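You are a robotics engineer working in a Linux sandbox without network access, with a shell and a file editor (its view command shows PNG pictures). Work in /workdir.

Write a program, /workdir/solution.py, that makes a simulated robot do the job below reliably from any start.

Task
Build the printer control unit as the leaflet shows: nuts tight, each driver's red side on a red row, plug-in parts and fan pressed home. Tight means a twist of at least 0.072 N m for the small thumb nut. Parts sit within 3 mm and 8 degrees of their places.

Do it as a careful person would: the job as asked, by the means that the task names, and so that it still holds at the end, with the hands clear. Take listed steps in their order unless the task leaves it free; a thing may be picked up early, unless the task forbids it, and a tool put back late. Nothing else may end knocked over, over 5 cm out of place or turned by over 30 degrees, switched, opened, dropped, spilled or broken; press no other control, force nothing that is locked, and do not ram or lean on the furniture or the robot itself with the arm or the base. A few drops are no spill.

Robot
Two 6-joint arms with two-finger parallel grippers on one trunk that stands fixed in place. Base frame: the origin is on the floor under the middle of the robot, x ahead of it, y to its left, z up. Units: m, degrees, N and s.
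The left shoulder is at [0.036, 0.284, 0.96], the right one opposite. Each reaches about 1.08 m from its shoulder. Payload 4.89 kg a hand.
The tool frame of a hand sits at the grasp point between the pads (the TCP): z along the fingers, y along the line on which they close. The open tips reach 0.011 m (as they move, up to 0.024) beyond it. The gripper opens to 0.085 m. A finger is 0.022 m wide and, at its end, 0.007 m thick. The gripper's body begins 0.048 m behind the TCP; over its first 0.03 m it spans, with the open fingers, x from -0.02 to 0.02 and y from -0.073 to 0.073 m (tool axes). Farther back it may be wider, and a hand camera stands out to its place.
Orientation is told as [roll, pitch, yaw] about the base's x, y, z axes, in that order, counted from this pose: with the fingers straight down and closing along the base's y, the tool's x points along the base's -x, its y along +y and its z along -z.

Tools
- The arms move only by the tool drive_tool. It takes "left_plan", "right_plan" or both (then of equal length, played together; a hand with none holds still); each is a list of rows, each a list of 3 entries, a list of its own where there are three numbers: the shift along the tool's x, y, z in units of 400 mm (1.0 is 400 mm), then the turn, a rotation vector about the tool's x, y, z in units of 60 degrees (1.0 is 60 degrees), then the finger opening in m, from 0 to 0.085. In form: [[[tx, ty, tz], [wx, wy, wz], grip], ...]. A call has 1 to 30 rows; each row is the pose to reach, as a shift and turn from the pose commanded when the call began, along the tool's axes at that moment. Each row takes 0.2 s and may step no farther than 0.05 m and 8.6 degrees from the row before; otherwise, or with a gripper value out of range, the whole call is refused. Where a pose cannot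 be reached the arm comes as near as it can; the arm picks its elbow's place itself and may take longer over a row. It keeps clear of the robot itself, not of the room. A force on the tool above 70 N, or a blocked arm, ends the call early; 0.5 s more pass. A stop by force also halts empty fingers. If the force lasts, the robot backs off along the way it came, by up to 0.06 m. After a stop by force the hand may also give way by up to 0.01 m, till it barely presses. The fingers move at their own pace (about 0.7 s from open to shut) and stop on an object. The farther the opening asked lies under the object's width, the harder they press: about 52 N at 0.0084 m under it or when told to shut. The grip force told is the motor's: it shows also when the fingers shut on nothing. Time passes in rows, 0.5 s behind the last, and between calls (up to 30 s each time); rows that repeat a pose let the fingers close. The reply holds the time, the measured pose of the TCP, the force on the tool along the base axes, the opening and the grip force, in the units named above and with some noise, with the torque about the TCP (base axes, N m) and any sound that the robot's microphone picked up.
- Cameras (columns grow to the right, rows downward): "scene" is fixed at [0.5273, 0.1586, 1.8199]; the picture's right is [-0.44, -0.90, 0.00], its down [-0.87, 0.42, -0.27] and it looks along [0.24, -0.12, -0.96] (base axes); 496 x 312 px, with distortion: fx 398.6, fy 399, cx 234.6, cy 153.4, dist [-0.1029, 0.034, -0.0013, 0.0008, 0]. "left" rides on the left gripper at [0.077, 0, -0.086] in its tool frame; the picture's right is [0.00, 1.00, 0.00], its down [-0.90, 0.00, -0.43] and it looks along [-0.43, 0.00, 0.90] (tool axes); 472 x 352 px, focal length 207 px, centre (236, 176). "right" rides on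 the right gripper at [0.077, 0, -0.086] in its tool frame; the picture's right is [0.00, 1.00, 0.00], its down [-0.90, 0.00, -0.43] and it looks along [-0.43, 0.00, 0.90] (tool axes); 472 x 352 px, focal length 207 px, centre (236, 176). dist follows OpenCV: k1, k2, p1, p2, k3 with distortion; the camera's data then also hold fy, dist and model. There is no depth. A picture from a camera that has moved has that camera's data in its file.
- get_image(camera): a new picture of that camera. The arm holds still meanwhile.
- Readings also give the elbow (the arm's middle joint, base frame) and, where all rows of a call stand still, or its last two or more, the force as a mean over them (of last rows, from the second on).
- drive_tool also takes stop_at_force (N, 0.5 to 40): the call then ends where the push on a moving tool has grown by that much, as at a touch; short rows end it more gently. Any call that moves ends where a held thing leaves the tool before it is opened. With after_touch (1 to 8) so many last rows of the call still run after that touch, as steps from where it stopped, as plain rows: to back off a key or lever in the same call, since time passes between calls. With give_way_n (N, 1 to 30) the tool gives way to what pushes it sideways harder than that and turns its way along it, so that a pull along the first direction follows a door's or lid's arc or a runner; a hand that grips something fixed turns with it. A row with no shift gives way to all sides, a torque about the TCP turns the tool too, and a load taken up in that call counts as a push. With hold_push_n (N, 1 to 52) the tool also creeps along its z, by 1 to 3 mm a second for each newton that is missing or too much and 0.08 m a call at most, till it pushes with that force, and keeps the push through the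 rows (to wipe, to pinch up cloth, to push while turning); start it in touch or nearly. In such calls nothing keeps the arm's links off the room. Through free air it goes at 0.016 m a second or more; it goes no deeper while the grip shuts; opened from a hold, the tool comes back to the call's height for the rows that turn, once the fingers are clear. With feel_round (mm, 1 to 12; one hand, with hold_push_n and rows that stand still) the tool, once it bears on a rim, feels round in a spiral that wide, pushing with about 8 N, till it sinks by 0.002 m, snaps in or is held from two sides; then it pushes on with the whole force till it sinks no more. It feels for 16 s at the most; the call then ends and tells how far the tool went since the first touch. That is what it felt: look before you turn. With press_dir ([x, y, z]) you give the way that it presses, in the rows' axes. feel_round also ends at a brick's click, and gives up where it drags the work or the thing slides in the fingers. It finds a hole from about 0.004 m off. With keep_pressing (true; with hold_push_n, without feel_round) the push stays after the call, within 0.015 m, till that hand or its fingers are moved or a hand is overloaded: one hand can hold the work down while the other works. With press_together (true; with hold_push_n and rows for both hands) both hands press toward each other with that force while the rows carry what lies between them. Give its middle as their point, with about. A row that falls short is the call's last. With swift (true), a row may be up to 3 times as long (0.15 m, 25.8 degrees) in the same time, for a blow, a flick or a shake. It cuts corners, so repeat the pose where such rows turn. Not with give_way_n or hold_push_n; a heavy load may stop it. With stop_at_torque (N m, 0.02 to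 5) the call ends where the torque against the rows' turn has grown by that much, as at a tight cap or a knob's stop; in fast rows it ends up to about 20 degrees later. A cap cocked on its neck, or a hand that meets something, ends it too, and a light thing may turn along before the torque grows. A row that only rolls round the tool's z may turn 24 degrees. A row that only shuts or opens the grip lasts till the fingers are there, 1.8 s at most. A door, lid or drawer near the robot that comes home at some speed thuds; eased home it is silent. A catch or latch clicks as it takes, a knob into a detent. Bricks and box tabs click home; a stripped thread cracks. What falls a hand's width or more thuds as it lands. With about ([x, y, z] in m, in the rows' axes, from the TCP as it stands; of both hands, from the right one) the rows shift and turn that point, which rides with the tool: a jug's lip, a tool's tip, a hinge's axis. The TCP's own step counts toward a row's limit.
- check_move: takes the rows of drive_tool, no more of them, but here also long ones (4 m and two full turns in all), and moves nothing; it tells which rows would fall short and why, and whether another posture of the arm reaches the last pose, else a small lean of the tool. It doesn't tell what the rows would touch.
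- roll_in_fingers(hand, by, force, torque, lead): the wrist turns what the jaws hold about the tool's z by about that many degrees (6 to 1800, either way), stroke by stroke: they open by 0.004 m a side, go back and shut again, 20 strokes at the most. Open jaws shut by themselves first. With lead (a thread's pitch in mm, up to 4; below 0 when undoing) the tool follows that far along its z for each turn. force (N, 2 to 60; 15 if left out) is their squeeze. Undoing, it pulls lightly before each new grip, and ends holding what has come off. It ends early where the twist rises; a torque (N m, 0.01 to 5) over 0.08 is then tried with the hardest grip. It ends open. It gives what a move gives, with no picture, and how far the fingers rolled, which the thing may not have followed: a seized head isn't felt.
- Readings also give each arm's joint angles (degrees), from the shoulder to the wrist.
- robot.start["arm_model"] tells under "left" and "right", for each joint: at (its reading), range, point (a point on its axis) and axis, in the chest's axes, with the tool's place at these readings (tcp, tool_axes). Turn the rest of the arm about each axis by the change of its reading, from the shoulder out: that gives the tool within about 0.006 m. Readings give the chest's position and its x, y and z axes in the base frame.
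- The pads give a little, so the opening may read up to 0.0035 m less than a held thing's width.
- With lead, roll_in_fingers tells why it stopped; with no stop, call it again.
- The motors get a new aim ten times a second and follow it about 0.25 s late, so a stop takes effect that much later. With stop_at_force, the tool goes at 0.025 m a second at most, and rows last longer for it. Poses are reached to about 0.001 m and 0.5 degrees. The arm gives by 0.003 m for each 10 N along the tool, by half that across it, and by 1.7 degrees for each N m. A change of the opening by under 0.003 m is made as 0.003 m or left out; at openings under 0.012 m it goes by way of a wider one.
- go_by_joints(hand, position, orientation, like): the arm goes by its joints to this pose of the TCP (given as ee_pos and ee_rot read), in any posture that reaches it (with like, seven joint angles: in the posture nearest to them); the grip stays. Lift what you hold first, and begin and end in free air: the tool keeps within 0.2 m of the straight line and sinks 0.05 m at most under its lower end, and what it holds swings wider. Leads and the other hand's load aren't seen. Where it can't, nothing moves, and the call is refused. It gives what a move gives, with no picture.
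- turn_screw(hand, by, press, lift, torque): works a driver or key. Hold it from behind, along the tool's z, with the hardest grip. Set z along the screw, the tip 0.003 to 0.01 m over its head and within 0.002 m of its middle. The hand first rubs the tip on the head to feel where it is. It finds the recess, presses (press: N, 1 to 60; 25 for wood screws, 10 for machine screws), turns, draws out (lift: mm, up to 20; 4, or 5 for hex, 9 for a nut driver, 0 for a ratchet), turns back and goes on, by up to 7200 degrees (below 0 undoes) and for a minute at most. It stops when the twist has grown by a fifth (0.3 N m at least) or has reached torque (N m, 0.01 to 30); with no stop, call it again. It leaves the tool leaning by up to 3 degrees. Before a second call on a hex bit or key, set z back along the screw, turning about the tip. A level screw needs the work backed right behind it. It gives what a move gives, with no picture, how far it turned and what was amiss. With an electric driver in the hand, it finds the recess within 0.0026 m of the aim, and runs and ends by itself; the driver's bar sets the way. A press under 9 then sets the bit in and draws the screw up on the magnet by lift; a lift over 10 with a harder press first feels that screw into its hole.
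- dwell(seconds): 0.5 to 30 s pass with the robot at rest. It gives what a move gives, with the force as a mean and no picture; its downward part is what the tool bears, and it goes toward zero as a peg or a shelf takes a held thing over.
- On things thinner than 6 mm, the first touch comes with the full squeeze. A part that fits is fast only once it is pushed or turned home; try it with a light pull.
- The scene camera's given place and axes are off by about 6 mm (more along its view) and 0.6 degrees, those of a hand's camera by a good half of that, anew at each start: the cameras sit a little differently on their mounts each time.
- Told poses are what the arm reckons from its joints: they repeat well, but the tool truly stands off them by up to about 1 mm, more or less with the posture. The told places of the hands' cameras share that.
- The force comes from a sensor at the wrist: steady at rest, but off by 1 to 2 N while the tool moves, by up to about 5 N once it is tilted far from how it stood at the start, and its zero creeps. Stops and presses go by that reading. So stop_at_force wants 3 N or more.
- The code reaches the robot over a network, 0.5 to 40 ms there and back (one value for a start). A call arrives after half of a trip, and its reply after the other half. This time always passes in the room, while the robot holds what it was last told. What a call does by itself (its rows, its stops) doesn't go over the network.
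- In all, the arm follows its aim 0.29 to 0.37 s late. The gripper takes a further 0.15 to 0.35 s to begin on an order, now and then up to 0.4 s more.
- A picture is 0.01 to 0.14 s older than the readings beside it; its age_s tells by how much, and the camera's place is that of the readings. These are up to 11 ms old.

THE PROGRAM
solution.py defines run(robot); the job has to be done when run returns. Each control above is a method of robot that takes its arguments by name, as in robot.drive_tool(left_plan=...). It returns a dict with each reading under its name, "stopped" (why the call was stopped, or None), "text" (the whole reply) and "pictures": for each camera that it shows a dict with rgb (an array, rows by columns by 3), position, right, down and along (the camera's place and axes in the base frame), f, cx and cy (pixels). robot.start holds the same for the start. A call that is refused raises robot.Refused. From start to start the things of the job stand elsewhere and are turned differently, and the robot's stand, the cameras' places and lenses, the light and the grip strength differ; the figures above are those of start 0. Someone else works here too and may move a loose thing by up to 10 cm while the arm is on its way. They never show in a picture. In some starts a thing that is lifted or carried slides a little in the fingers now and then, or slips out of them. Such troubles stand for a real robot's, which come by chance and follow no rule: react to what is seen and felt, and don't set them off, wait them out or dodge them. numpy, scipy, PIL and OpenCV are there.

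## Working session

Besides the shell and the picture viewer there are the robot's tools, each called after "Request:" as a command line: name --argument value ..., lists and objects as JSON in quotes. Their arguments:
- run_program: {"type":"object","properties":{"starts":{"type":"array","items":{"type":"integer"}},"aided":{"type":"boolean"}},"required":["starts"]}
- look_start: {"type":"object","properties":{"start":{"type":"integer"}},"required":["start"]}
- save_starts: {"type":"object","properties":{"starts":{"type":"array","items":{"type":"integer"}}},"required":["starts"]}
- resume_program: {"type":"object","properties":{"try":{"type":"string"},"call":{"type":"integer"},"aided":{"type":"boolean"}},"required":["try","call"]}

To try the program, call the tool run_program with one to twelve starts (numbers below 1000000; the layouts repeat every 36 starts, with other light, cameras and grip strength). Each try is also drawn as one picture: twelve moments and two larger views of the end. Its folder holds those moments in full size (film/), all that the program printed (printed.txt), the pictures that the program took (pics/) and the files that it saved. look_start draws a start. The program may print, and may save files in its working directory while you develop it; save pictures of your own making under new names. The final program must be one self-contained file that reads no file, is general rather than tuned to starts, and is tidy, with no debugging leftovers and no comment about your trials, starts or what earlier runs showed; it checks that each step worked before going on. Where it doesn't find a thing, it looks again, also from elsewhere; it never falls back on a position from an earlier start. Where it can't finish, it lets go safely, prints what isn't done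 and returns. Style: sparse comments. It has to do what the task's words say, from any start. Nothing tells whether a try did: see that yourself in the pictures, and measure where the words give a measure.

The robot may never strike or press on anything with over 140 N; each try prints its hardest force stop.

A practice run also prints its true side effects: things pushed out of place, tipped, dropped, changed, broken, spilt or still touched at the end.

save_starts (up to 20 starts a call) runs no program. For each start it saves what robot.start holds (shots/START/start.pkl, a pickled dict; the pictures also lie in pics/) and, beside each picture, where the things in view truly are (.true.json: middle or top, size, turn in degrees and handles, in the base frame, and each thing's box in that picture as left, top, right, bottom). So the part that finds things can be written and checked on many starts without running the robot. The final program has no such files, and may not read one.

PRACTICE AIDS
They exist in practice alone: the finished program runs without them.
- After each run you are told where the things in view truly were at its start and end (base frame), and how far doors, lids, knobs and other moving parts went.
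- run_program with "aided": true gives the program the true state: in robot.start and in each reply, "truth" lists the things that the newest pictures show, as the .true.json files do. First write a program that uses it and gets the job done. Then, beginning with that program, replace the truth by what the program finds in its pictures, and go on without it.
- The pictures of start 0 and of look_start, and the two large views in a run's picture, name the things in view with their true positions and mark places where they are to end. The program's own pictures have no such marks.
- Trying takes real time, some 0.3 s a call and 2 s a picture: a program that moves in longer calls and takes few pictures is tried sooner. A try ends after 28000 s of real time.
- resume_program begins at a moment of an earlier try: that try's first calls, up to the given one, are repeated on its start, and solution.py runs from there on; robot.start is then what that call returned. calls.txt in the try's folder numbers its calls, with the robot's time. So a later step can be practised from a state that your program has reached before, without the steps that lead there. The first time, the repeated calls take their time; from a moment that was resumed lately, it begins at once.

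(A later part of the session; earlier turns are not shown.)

Request:
run_program --starts '[12,13,14,15,16,17,18,19,20,21,22,23]' --aided true

```text
start 12: the program ran to its end; ended at 31 s after 26 calls; force stops 0; side effects: none; picture: runs/018_start12/film.png
truly, at the start (base frame, m): power supply middle [0.911, 0.069, 0.758], turned -92.0 degrees; printer mainboard middle [0.935, -0.19, 0.747], turned -63.0 degrees; nylon standoff middle [0.805, 0.276, 0.736], turned 161.0 degrees; nylon standoff middle [0.991, 0.43, 0.736], turned -20.0 degrees; nylon standoff middle [0.763, 0.348, 0.736], turned -133.0 degrees; nylon standoff middle [0.768, 0.435, 0.736], turned 102.0 degrees; small thumb nut middle [0.725, 0.162, 0.736], turned 3.0 degrees; small thumb nut middle [0.796, 0.16, 0.736], turned -175.0 degrees; small thumb nut middle [0.791, -0.14, 0.736], turned -61.0 degrees; stepper driver middle [0.936, 0.227, 0.737], turned 67.0 degrees; stepper driver middle [0.785, 0.219, 0.737], turned 13.0 degrees; stepper driver middle [0.826, 0.328, 0.737], turned 92.0 degrees; stepper driver middle [0.784, 0.475, 0.737], turned 4.0 degrees; red fuse middle [0.805, 0.432, 0.732], turned 142.0 degrees; blue fuse middle [0.914, 0.303, 0.737], turned 81.0 degrees; yellow relay middle [0.771, 0.118, 0.737], turned 75.0 degrees
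truly, at the end (base frame, m): power supply middle [0.911, 0.069, 0.758], turned -92.0 degrees; printer mainboard middle [0.935, -0.19, 0.747], turned -63.0 degrees; nylon standoff middle [0.805, 0.276, 0.736], turned 161.0 degrees; nylon standoff middle [0.991, 0.43, 0.736], turned -20.0 degrees; nylon standoff middle [0.763, 0.348, 0.736], turned -133.0 degrees; nylon standoff middle [0.768, 0.435, 0.736], turned 102.0 degrees; small thumb nut middle [0.725, 0.162, 0.736], turned 3.0 degrees; small thumb nut middle [0.796, 0.16, 0.736], turned -175.0 degrees; small thumb nut middle [0.791, -0.14, 0.736], turned -61.0 degrees; stepper driver middle [0.936, 0.227, 0.737], turned 67.0 degrees; stepper driver middle [0.785, 0.219, 0.737], turned 13.0 degrees; stepper driver middle [0.826, 0.328, 0.737], turned 92.0 degrees; stepper driver middle [0.784, 0.475, 0.737], turned 4.0 degrees; red fuse middle [0.805, 0.432, 0.732], turned 142.0 degrees; blue fuse middle [0.914, 0.303, 0.737], turned 81.0 degrees; yellow relay middle [0.771, 0.118, 0.737], turned 75.0 degrees

start 13: the program ran to its end; ended at 30 s after 26 calls; force stops 0; side effects: none; picture: runs/018_start13/film.png
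truly, at the start (base frame, m): power supply middle [0.91, 0.05, 0.758], turned -90.0 degrees; printer mainboard middle [0.951, -0.208, 0.747], turned -87.0 degrees; nylon standoff middle [0.901, 0.43, 0.736], turned -121.0 degrees; nylon standoff middle [0.789, 0.26, 0.736], turned -86.0 degrees; nylon standoff middle [0.747, 0.116, 0.736], turned -57.0 degrees; nylon standoff middle [0.74, 0.244, 0.736], turned -100.0 degrees; small thumb nut middle [0.993, -0.007, 0.736], turned -46.0 degrees; small thumb nut middle [0.858, -0.142, 0.736], turned -59.0 degrees; small thumb nut middle [0.719, 0.165, 0.736], turned -119.0 degrees; small thumb nut middle [0.783, -0.25, 0.736], turned 6.0 degrees; stepper driver middle [0.769, 0.387, 0.737], turned -48.0 degrees; stepper driver middle [0.882, 0.502, 0.737], turned -138.0 degrees; stepper driver middle [0.785, 0.305, 0.737], turned -140.0 degrees; stepper driver middle [0.868, 0.281, 0.74], turned -136.0 degrees; red fuse middle [0.841, 0.149, 0.732], turned -27.0 degrees; blue fuse middle [0.841, 0.079, 0.732], turned -32.0 degrees
truly, at the end (base frame, m): power supply middle [0.91, 0.05, 0.758], turned -90.0 degrees; printer mainboard middle [0.951, -0.208, 0.747], turned -87.0 degrees; nylon standoff middle [0.789, 0.26, 0.736], turned -86.0 degrees; small thumb nut middle [0.993, -0.007, 0.736], turned -46.0 degrees; small thumb nut middle [0.858, -0.142, 0.736], turned -59.0 degrees; small thumb nut middle [0.719, 0.165, 0.736], turned -119.0 degrees; small thumb nut middle [0.783, -0.25, 0.736], turned 6.0 degrees; stepper driver middle [0.769, 0.387, 0.737], turned -48.0 degrees; stepper driver middle [0.882, 0.502, 0.737], turned -138.0 degrees; stepper driver middle [0.785, 0.305, 0.737], turned -140.0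 degrees; stepper driver middle [0.868, 0.281, 0.74], turned -136.0 degrees; red fuse middle [0.841, 0.149, 0.732], turned -27.0 degrees; blue fuse middle [0.841, 0.079, 0.732], turned -32.0 degrees; yellow relay middle [0.768, 0.204, 0.737], turned -89.0 degrees; green terminal plug middle [0.985, 0.248, 0.736], turned -160.0 degrees; green terminal plug middle [0.846, 0.237, 0.736], turned -97.0 degrees

start 14: the program ran to its end; ended at 31 s after 26 calls; force stops 0; side effects: none; picture: runs/018_start14/film.png
truly, at the start (base frame, m): power supply middle [0.86, 0.0, 0.758], turned -90.0 degrees; printer mainboard middle [0.895, -0.295, 0.747], turned -102.0 degrees; nylon standoff middle [0.753, 0.133, 0.736], turned 59.0 degrees; nylon standoff middle [0.674, 0.144, 0.736], turned -150.0 degrees; nylon standoff middle [0.768, -0.023, 0.736], turned -15.0 degrees; small thumb nut middle [0.758, 0.077, 0.736], turned 62.0 degrees; small thumb nut middle [0.875, -0.151, 0.736], turned -46.0 degrees; small thumb nut middle [0.915, -0.175, 0.736], turned 108.0 degrees; small thumb nut middle [0.668, -0.219, 0.736], turned -141.0 degrees; stepper driver middle [0.686, 0.063, 0.737], turned 34.0 degrees; stepper driver middle [0.687, 0.35, 0.737], turned -169.0 degrees; stepper driver middle [0.829, 0.136, 0.737], turned 51.0 degrees; stepper driver middle [0.764, 0.015, 0.737], turned -147.0 degrees; red fuse middle [0.8, 0.393, 0.732], turned 154.0 degrees; blue fuse middle [0.926, 0.389, 0.732], turned -19.0 degrees; yellow relay middle [0.701, 0.233, 0.737], turned -117.0 degrees
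truly, at the end (base frame, m): power supply middle [0.86, 0.0, 0.758], turned -90.0 degrees; printer mainboard middle [0.895, -0.295, 0.747], turned -102.0 degrees; nylon standoff middle [0.948, 0.084, 0.736], turned -147.0 degrees; nylon standoff middle [0.768, -0.023, 0.736], turned -15.0 degrees; small thumb nut middle [0.758, 0.077, 0.736], turned 62.0 degrees; small thumb nut middle [0.875, -0.151, 0.736], turned -46.0 degrees; small thumb nut middle [0.915, -0.175, 0.736], turned 108.0 degrees; small thumb nut middle [0.668, -0.219, 0.736], turned -141.0 degrees; stepper driver middle [0.686, 0.063, 0.737], turned 34.0 degrees; stepper driver middle [0.687, 0.35, 0.737], turned -169.0 degrees; stepper driver middle [0.829, 0.136, 0.737], turned 51.0 degrees; stepper driver middle [0.764, 0.015, 0.737], turned -147.0 degrees; red fuse middle [0.8, 0.393, 0.732], turned 154.0 degrees; blue fuse middle [0.926, 0.389, 0.732], turned -19.0 degrees; yellow relay middle [0.701, 0.233, 0.737], turned -117.0 degrees; green terminal plug middle [0.873, 0.132, 0.736], turned -146.0 degrees

start 15: the program ran to its end; ended at 30 s after 26 calls; force stops 0; side effects: none; picture: runs/018_start15/film.png
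truly, at the start (base frame, m): power supply middle [0.872, -0.123, 0.758], turned -86.0 degrees; printer mainboard middle [0.93, -0.37, 0.747], turned -89.0 degrees; nylon standoff middle [0.756, 0.243, 0.736], turned -38.0 degrees; nylon standoff middle [0.735, 0.138, 0.736], turned -6.0 degrees; nylon standoff middle [0.778, 0.19, 0.736], turned -118.0 degrees; nylon standoff middle [0.775, -0.119, 0.736], turned -176.0 degrees; small thumb nut middle [0.83, -0.302, 0.736], turned 95.0 degrees; small thumb nut middle [0.734, -0.115, 0.736], turned -16.0 degrees; small thumb nut middle [0.745, -0.309, 0.736], turned -155.0 degrees; small thumb nut middle [0.663, -0.133, 0.736], turned 147.0 degrees; stepper driver middle [0.726, 0.07, 0.737], turned 14.0 degrees; stepper driver middle [0.925, 0.021, 0.737], turned 62.0 degrees; stepper driver middle [0.761, -0.07, 0.737], turned -176.0 degrees; stepper driver middle [0.937, 0.2, 0.737], turned 136.0 degrees; red fuse middle [0.82, 0.359, 0.732], turned 99.0 degrees; blue fuse middle [0.774, 0.269, 0.732], turned -146.0 degrees
truly, at the end (base frame, m): power supply middle [0.872, -0.123, 0.758], turned -86.0 degrees; printer mainboard middle [0.93, -0.37, 0.747], turned -89.0 degrees; nylon standoff middle [0.756, 0.243, 0.736], turned -38.0 degrees; nylon standoff middle [0.778, 0.19, 0.736], turned -118.0 degrees; nylon standoff middle [0.775, -0.119, 0.736], turned -176.0 degrees; small thumb nut middle [0.83, -0.302, 0.736], turned 95.0 degrees; small thumb nut middle [0.734, -0.115, 0.736], turned -16.0 degrees; small thumb nut middle [0.745, -0.309, 0.736], turned -155.0 degrees; small thumb nut middle [0.663, -0.133, 0.736], turned 147.0 degrees; stepper driver middle [0.726, 0.07, 0.737], turned 14.0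 degrees; stepper driver middle [0.925, 0.021, 0.737], turned 62.0 degrees; stepper driver middle [0.761, -0.07, 0.737], turned -176.0 degrees; stepper driver middle [0.937, 0.2, 0.737], turned 136.0 degrees; red fuse middle [0.82, 0.359, 0.732], turned 99.0 degrees; blue fuse middle [0.774, 0.269, 0.732], turned -146.0 degrees; yellow relay middle [0.901, 0.31, 0.737], turned 145.0 degrees

start 16: the program ran to its end; ended at 35 s after 26 calls; force stops 0; side effects: none; picture: runs/018_start16/film.png
truly, at the start (base frame, m): power supply middle [0.887, -0.231, 0.758], turned -92.0 degrees; printer mainboard middle [0.887, -0.462, 0.747], turned -92.0 degrees; nylon standoff middle [0.777, -0.044, 0.736], turned 77.0 degrees; nylon standoff middle [0.796, -0.269, 0.736], turned 64.0 degrees; nylon standoff middle [0.754, 0.144, 0.736], turned -165.0 degrees; nylon standoff middle [0.714, 0.055, 0.736], turned 103.0 degrees; small thumb nut middle [0.784, -0.14, 0.736], turned -160.0 degrees; small thumb nut middle [0.808, -0.425, 0.736], turned 20.0 degrees; small thumb nut middle [0.679, -0.227, 0.736], turned 25.0 degrees; small thumb nut middle [0.759, -0.295, 0.736], turned -143.0 degrees; stepper driver middle [0.744, -0.017, 0.737], turned 4.0 degrees; stepper driver middle [0.921, 0.215, 0.737], turned -176.0 degrees; stepper driver middle [0.749, -0.234, 0.737], turned 140.0 degrees; stepper driver middle [0.794, 0.182, 0.737], turned -70.0 degrees; red fuse middle [0.805, 0.125, 0.732], turned 51.0 degrees; blue fuse middle [0.737, -0.095, 0.732], turned -173.0 degrees
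truly, at the end (base frame, m): power supply middle [0.887, -0.231, 0.758], turned -92.0 degrees; printer mainboard middle [0.887, -0.462, 0.747], turned -92.0 degrees; nylon standoff middle [0.777, -0.044, 0.736], turned 77.0 degrees; nylon standoff middle [0.754, 0.144, 0.736], turned -165.0 degrees; small thumb nut middle [0.784, -0.14, 0.736], turned -160.0 degrees; small thumb nut middle [0.808, -0.425, 0.736], turned 20.0 degrees; small thumb nut middle [0.679, -0.227, 0.736], turned 25.0 degrees; small thumb nut middle [0.759, -0.295, 0.736], turned -143.0 degrees; stepper driver middle [0.744, -0.017, 0.737], turned 4.0 degrees; stepper driver middle [0.921, 0.215, 0.737], turned -176.0 degrees; stepper driver middle [0.749, -0.234, 0.737], turned 140.0 degrees; stepper driver middle [0.794, 0.182, 0.737], turned -70.0 degrees; red fuse middle [0.805, 0.125, 0.732], turned 51.0 degrees; blue fuse middle [0.737, -0.095, 0.732], turned -173.0 degrees; yellow relay middle [0.695, -0.003, 0.737], turned 19.0 degrees; green terminal plug middle [0.746, 0.203, 0.736], turned -77.0 degrees

start 17: the program ran to its end; ended at 33 s after 26 calls; force stops 0; side effects: none; picture: runs/018_start17/film.png
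truly, at the start (base frame, m): power supply middle [0.85, -0.065, 0.758], turned -91.0 degrees; printer mainboard middle [0.903, -0.302, 0.747], turned -110.0 degrees; nylon standoff middle [0.76, 0.31, 0.736], turned -25.0 degrees; nylon standoff middle [0.737, -0.055, 0.736], turned 146.0 degrees; nylon standoff middle [0.941, 0.035, 0.736], turned 46.0 degrees; nylon standoff middle [0.713, 0.137, 0.736], turned 138.0 degrees; small thumb nut middle [0.679, -0.072, 0.736], turned -23.0 degrees; small thumb nut middle [0.744, -0.377, 0.736], turned 35.0 degrees; small thumb nut middle [0.829, -0.426, 0.736], turned -4.0 degrees; small thumb nut middle [0.808, -0.317, 0.736], turned -174.0 degrees; stepper driver middle [0.714, 0.199, 0.737], turned -93.0 degrees; stepper driver middle [0.87, 0.361, 0.737], turned -15.0 degrees; stepper driver middle [0.727, 0.07, 0.737], turned 67.0 degrees; stepper driver middle [0.826, 0.406, 0.737], turned -89.0 degrees; red fuse middle [0.728, 0.351, 0.732], turned 11.0 degrees; blue fuse middle [0.915, 0.233, 0.737], turned 170.0 degrees
truly, at the end (base frame, m): power supply middle [0.85, -0.065, 0.758], turned -91.0 degrees; printer mainboard middle [0.903, -0.302, 0.747], turned -110.0 degrees; nylon standoff middle [0.737, -0.055, 0.736], turned 146.0 degrees; nylon standoff middle [0.941, 0.035, 0.736], turned 46.0 degrees; nylon standoff middle [0.713, 0.137, 0.736], turned 138.0 degrees; small thumb nut middle [0.679, -0.072, 0.736], turned -23.0 degrees; small thumb nut middle [0.744, -0.377, 0.736], turned 35.0 degrees; small thumb nut middle [0.829, -0.426, 0.736], turned -4.0 degrees; small thumb nut middle [0.808, -0.317, 0.736], turned -174.0 degrees; stepper driver middle [0.714, 0.199, 0.737], turned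 -93.0 degrees; stepper driver middle [0.87, 0.361, 0.737], turned -15.0 degrees; stepper driver middle [0.727, 0.07, 0.737], turned 67.0 degrees; stepper driver middle [0.826, 0.406, 0.737], turned -89.0 degrees; blue fuse middle [0.915, 0.233, 0.737], turned 170.0 degrees; yellow relay middle [0.775, 0.252, 0.737], turned -120.0 degrees; green terminal plug middle [0.78, 0.204, 0.736], turned 40.0 degrees

start 18: the program ran to its end; ended at 31 s after 26 calls; force stops 0; side effects: none; picture: runs/018_start18/film.png
truly, at the start (base frame, m): power supply middle [0.743, -0.055, 0.758], turned -106.0 degrees; printer mainboard middle [0.893, -0.343, 0.747], turned -97.0 degrees; nylon standoff middle [0.942, 0.162, 0.736], turned -53.0 degrees; nylon standoff middle [0.75, 0.285, 0.736], turned 100.0 degrees; nylon standoff middle [0.89, -0.006, 0.736], turned 86.0 degrees; nylon standoff middle [0.725, 0.246, 0.736], turned -172.0 degrees; small thumb nut middle [0.934, -0.073, 0.736], turned -65.0 degrees; small thumb nut middle [0.953, -0.117, 0.736], turned 126.0 degrees; small thumb nut middle [0.914, -0.115, 0.736], turned -150.0 degrees; small thumb nut middle [0.731, -0.43, 0.736], turned 32.0 degrees; stepper driver middle [0.751, 0.129, 0.737], turned -34.0 degrees; stepper driver middle [0.763, 0.229, 0.737], turned -129.0 degrees; stepper driver middle [0.719, 0.177, 0.737], turned 152.0 degrees; stepper driver middle [0.718, 0.357, 0.737], turned -162.0 degrees; red fuse middle [0.846, 0.156, 0.747], turned 2.0 degrees; blue fuse middle [0.956, 0.014, 0.732], turned -53.0 degrees
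truly, at the end (base frame, m): power supply middle [0.743, -0.055, 0.758], turned -106.0 degrees; printer mainboard middle [0.893, -0.343, 0.747], turned -97.0 degrees; nylon standoff middle [0.942, 0.162, 0.736], turned -53.0 degrees; nylon standoff middle [0.75, 0.285, 0.736], turned 100.0 degrees; nylon standoff middle [0.89, -0.006, 0.736], turned 86.0 degrees; nylon standoff middle [0.725, 0.246, 0.736], turned -172.0 degrees; small thumb nut middle [0.934, -0.073, 0.736], turned -65.0 degrees; small thumb nut middle [0.953, -0.117, 0.736], turned 126.0 degrees; small thumb nut middle [0.914, -0.115, 0.736], turned -150.0 degrees; small thumb nut middle [0.731, -0.43, 0.736], turned 32.0 degrees; stepper driver middle [0.751, 0.129, 0.737], turned -34.0 degrees; stepper driver middle [0.763, 0.229, 0.737], turned -129.0 degrees; stepper driver middle [0.719, 0.177, 0.737], turned 152.0 degrees; stepper driver middle [0.718, 0.357, 0.737], turned -162.0 degrees; red fuse middle [0.846, 0.156, 0.747], turned 2.0 degrees; blue fuse middle [0.956, 0.014, 0.732], turned -53.0 degrees

start 19: the program ran to its end; ended at 30 s after 26 calls; force stops 0; side effects: none; picture: runs/018_start19/film.png
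truly, at the start (base frame, m): power supply middle [0.839, 0.1, 0.758], turned 169.0 degrees; printer mainboard middle [0.923, -0.232, 0.747], turned -91.0 degrees; nylon standoff middle [0.751, 0.352, 0.736], turned 81.0 degrees; nylon standoff middle [0.745, 0.39, 0.736], turned -13.0 degrees; nylon standoff middle [0.919, 0.435, 0.736], turned -77.0 degrees; nylon standoff middle [0.784, 0.373, 0.736], turned -100.0 degrees; small thumb nut middle [0.816, -0.057, 0.736], turned -18.0 degrees; small thumb nut middle [0.853, -0.087, 0.736], turned -21.0 degrees; small thumb nut middle [0.851, -0.296, 0.736], turned -19.0 degrees; stepper driver middle [0.79, 0.281, 0.737], turned 129.0 degrees; stepper driver middle [0.938, 0.289, 0.737], turned 168.0 degrees; stepper driver middle [0.667, 0.259, 0.737], turned 87.0 degrees; stepper driver middle [0.771, -0.001, 0.737], turned 87.0 degrees; red fuse middle [0.75, 0.458, 0.732], turned 95.0 degrees; blue fuse middle [0.924, 0.374, 0.732], turned -158.0 degrees; yellow relay middle [0.738, 0.25, 0.737], turned -13.0 degrees
truly, at the end (base frame, m): power supply middle [0.839, 0.1, 0.758], turned 169.0 degrees; printer mainboard middle [0.923, -0.232, 0.747], turned -91.0 degrees; small thumb nut middle [0.747, -0.256, 0.736], turned 161.0 degrees; small thumb nut middle [0.816, -0.057, 0.736], turned -18.0 degrees; small thumb nut middle [0.853, -0.087, 0.736], turned -21.0 degrees; small thumb nut middle [0.851, -0.296, 0.736], turned -19.0 degrees; stepper driver middle [0.79, 0.281, 0.737], turned 129.0 degrees; stepper driver middle [0.938, 0.289, 0.737], turned 168.0 degrees; stepper driver middle [0.667, 0.259, 0.737], turned 87.0 degrees; stepper driver middle [0.771, -0.001, 0.737], turned 87.0 degrees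; red fuse middle [0.75, 0.458, 0.732], turned 95.0 degrees; blue fuse middle [0.924, 0.374, 0.732], turned -158.0 degrees; yellow relay middle [0.738, 0.25, 0.737], turned -13.0 degrees; green terminal plug middle [0.879, -0.018, 0.736], turned -178.0 degrees; green terminal plug middle [0.794, 0.473, 0.736], turned 168.0 degrees; orange fan bridge middle [0.736, -0.108, 0.752], turned 24.0 degrees

start 20: the program ran to its end; ended at 30 s after 26 calls; force stops 0; side effects: none; picture: runs/018_start20/film.png
truly, at the start (base frame, m): power supply middle [0.925, -0.16, 0.758], turned -94.0 degrees; printer mainboard middle [0.847, -0.44, 0.747], turned -105.0 degrees; nylon standoff middle [0.935, 0.235, 0.736], turned -58.0 degrees; nylon standoff middle [0.81, -0.033, 0.736], turned 79.0 degrees; nylon standoff middle [0.764, -0.103, 0.736], turned -167.0 degrees; nylon standoff middle [0.724, 0.245, 0.736], turned 165.0 degrees; small thumb nut middle [0.804, -0.153, 0.736], turned -87.0 degrees; small thumb nut middle [0.726, -0.251, 0.736], turned 142.0 degrees; small thumb nut middle [0.724, -0.148, 0.736], turned 159.0 degrees; small thumb nut middle [0.917, -0.31, 0.736], turned -81.0 degrees; stepper driver middle [0.782, 0.183, 0.737], turned -32.0 degrees; stepper driver middle [0.826, 0.061, 0.737], turned -21.0 degrees; stepper driver middle [0.807, 0.136, 0.737], turned 168.0 degrees; stepper driver middle [0.757, 0.099, 0.737], turned -42.0 degrees; red fuse middle [0.75, -0.073, 0.732], turned -27.0 degrees; blue fuse middle [0.814, -0.101, 0.732], turned -123.0 degrees
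truly, at the end (base frame, m): power supply middle [0.925, -0.16, 0.758], turned -94.0 degrees; printer mainboard middle [0.847, -0.44, 0.747], turned -105.0 degrees; nylon standoff middle [0.935, 0.235, 0.736], turned -58.0 degrees; nylon standoff middle [0.81, -0.033, 0.736], turned 79.0 degrees; nylon standoff middle [0.764, -0.103, 0.736], turned -167.0 degrees; small thumb nut middle [0.804, -0.153, 0.736], turned -87.0 degrees; small thumb nut middle [0.726, -0.251, 0.736], turned 142.0 degrees; small thumb nut middle [0.724, -0.148, 0.736], turned 159.0 degrees; small thumb nut middle [0.917, -0.31, 0.736], turned -81.0 degrees; stepper driver middle [0.782, 0.183, 0.737], turned -32.0 degrees; stepper driver middle [0.826, 0.061, 0.737], turned -21.0 degrees; stepper driver middle [0.807, 0.136, 0.737], turned 168.0 degrees; stepper driver middle [0.757, 0.099, 0.737], turned -42.0 degrees; red fuse middle [0.75, -0.073, 0.732], turned -27.0 degrees; blue fuse middle [0.814, -0.101, 0.732], turned -123.0 degrees; yellow relay middle [0.981, 0.234, 0.737], turned 102.0 degrees

start 21: the program ran to its end; ended at 30 s after 26 calls; force stops 0; side effects: none; picture: runs/018_start21/film.png
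truly, at the start (base frame, m): power supply middle [0.86, 0.05, 0.758], turned -90.0 degrees; printer mainboard middle [0.909, -0.235, 0.747], turned -75.0 degrees; nylon standoff middle [0.825, -0.113, 0.736], turned -130.0 degrees; nylon standoff middle [0.697, -0.025, 0.736], turned -15.0 degrees; nylon standoff middle [0.668, 0.362, 0.736], turned -37.0 degrees; nylon standoff middle [0.698, 0.3, 0.736], turned 94.0 degrees; small thumb nut middle [0.949, -0.109, 0.736], turned -36.0 degrees; small thumb nut middle [0.795, -0.256, 0.736], turned 68.0 degrees; small thumb nut middle [0.775, -0.342, 0.736], turned -69.0 degrees; small thumb nut middle [0.827, -0.172, 0.736], turned 141.0 degrees; stepper driver middle [0.676, 0.187, 0.737], turned 157.0 degrees; stepper driver middle [0.939, 0.254, 0.737], turned 102.0 degrees; stepper driver middle [0.764, 0.039, 0.737], turned 28.0 degrees; stepper driver middle [0.76, 0.193, 0.737], turned 63.0 degrees; red fuse middle [0.759, 0.285, 0.732], turned -92.0 degrees; blue fuse middle [0.834, 0.181, 0.732], turned -21.0 degrees
truly, at the end (base frame, m): power supply middle [0.86, 0.05, 0.758], turned -90.0 degrees; printer mainboard middle [0.909, -0.235, 0.747], turned -75.0 degrees; nylon standoff middle [0.825, -0.113, 0.736], turned -130.0 degrees; nylon standoff middle [0.668, 0.362, 0.736], turned -37.0 degrees; nylon standoff middle [0.698, 0.3, 0.736], turned 94.0 degrees; small thumb nut middle [0.949, -0.109, 0.736], turned -36.0 degrees; small thumb nut middle [0.795, -0.256, 0.736], turned 68.0 degrees; small thumb nut middle [0.775, -0.342, 0.736], turned -69.0 degrees; small thumb nut middle [0.827, -0.172, 0.736], turned 141.0 degrees; stepper driver middle [0.676, 0.187, 0.737], turned 157.0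 degrees; stepper driver middle [0.939, 0.254, 0.737], turned 102.0 degrees; stepper driver middle [0.764, 0.039, 0.737], turned 28.0 degrees; stepper driver middle [0.76, 0.193, 0.737], turned 63.0 degrees; red fuse middle [0.759, 0.285, 0.732], turned -92.0 degrees; blue fuse middle [0.834, 0.181, 0.732], turned -21.0 degrees; yellow relay middle [0.759, 0.119, 0.737], turned -138.0 degrees

start 22: the program ran to its end; ended at 32 s after 26 calls; force stops 0; side effects: none; picture: runs/018_start22/film.png
truly, at the start (base frame, m): power supply middle [0.782, 0.046, 0.758], turned 176.0 degrees; printer mainboard middle [0.91, -0.18, 0.747], turned -83.0 degrees; nylon standoff middle [0.712, 0.164, 0.736], turned -82.0 degrees; nylon standoff middle [0.919, 0.153, 0.736], turned 138.0 degrees; nylon standoff middle [0.667, 0.166, 0.736], turned 40.0 degrees; nylon standoff middle [0.697, 0.371, 0.736], turned -89.0 degrees; small thumb nut middle [0.844, -0.325, 0.736], turned 14.0 degrees; small thumb nut middle [0.665, -0.217, 0.736], turned 10.0 degrees; small thumb nut middle [0.646, 0.035, 0.736], turned 4.0 degrees; small thumb nut middle [0.84, -0.186, 0.736], turned 138.0 degrees; stepper driver middle [0.932, 0.098, 0.737], turned 103.0 degrees; stepper driver middle [0.91, 0.201, 0.737], turned 174.0 degrees; stepper driver middle [0.705, 0.303, 0.737], turned -22.0 degrees; stepper driver middle [0.725, 0.203, 0.737], turned 29.0 degrees; red fuse middle [0.749, 0.304, 0.732], turned -178.0 degrees; blue fuse middle [0.781, 0.185, 0.732], turned 59.0 degrees
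truly, at the end (base frame, m): power supply middle [0.782, 0.046, 0.758], turned 176.0 degrees; printer mainboard middle [0.91, -0.18, 0.747], turned -83.0 degrees; nylon standoff middle [0.919, 0.153, 0.736], turned 138.0 degrees; nylon standoff middle [0.697, 0.371, 0.736], turned -89.0 degrees; small thumb nut middle [0.844, -0.325, 0.736], turned 14.0 degrees; small thumb nut middle [0.665, -0.217, 0.736], turned 10.0 degrees; small thumb nut middle [0.646, 0.035, 0.736], turned 4.0 degrees; small thumb nut middle [0.84, -0.186, 0.736], turned 138.0 degrees; stepper driver middle [0.932, 0.098, 0.737], turned 103.0 degrees; stepper driver middle [0.91, 0.201, 0.737], turned 174.0 degrees; stepper driver middle [0.705, 0.303, 0.737], turned -22.0 degrees; stepper driver middle [0.725, 0.203, 0.737], turned 29.0 degrees; red fuse middle [0.749, 0.304, 0.732], turned -178.0 degrees; blue fuse middle [0.781, 0.185, 0.732], turned 59.0 degrees; yellow relay middle [0.841, 0.164, 0.737], turned -161.0 degrees; green terminal plug middle [0.909, 0.357, 0.741], turned 20.0 degrees

start 23: the program ran to its end; ended at 30 s after 26 calls; force stops 0; side effects: none; picture: runs/018_start23/film.png
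truly, at the start (base frame, m): power supply middle [0.79, -0.226, 0.758], turned 94.0 degrees; printer mainboard middle [0.924, -0.403, 0.747], turned -98.0 degrees; nylon standoff middle [0.65, -0.351, 0.736], turned 29.0 degrees; nylon standoff middle [0.881, -0.179, 0.736], turned -174.0 degrees; nylon standoff middle [0.705, -0.054, 0.736], turned -151.0 degrees; nylon standoff middle [0.896, -0.233, 0.736], turned 143.0 degrees; small thumb nut middle [0.673, -0.421, 0.736], turned -8.0 degrees; small thumb nut middle [0.684, -0.55, 0.736], turned -2.0 degrees; small thumb nut middle [0.662, -0.212, 0.736], turned 92.0 degrees; small thumb nut middle [0.894, -0.543, 0.736], turned -176.0 degrees; stepper driver middle [0.805, 0.203, 0.737], turned -101.0 degrees; stepper driver middle [0.926, 0.167, 0.737], turned -178.0 degrees; stepper driver middle [0.754, 0.196, 0.737], turned -78.0 degrees; stepper driver middle [0.777, 0.079, 0.737], turned 141.0 degrees; blue fuse middle [0.732, 0.006, 0.732], turned -170.0 degrees; yellow relay middle [0.694, 0.125, 0.737], turned 172.0 degrees
truly, at the end (base frame, m): power supply middle [0.79, -0.226, 0.758], turned 94.0 degrees; printer mainboard middle [0.924, -0.403, 0.747], turned -98.0 degrees; nylon standoff middle [0.65, -0.351, 0.736], turned 29.0 degrees; nylon standoff middle [0.881, -0.179, 0.736], turned -174.0 degrees; nylon standoff middle [0.705, -0.054, 0.736], turned -151.0 degrees; nylon standoff middle [0.896, -0.233, 0.736], turned 143.0 degrees; small thumb nut middle [0.673, -0.421, 0.736], turned -8.0 degrees; small thumb nut middle [0.684, -0.55, 0.736], turned -2.0 degrees; small thumb nut middle [0.662, -0.212, 0.736], turned 92.0 degrees; small thumb nut middle [0.894, -0.543, 0.736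], turned -176.0 degrees; stepper driver middle [0.805, 0.203, 0.737], turned -101.0 degrees; stepper driver middle [0.926, 0.167, 0.737], turned -178.0 degrees; stepper driver middle [0.754, 0.196, 0.737], turned -78.0 degrees; stepper driver middle [0.777, 0.079, 0.737], turned 141.0 degrees; red fuse middle [0.922, -0.09, 0.732], turned -6.0 degrees; yellow relay middle [0.694, 0.125, 0.737], turned 172.0 degrees
```

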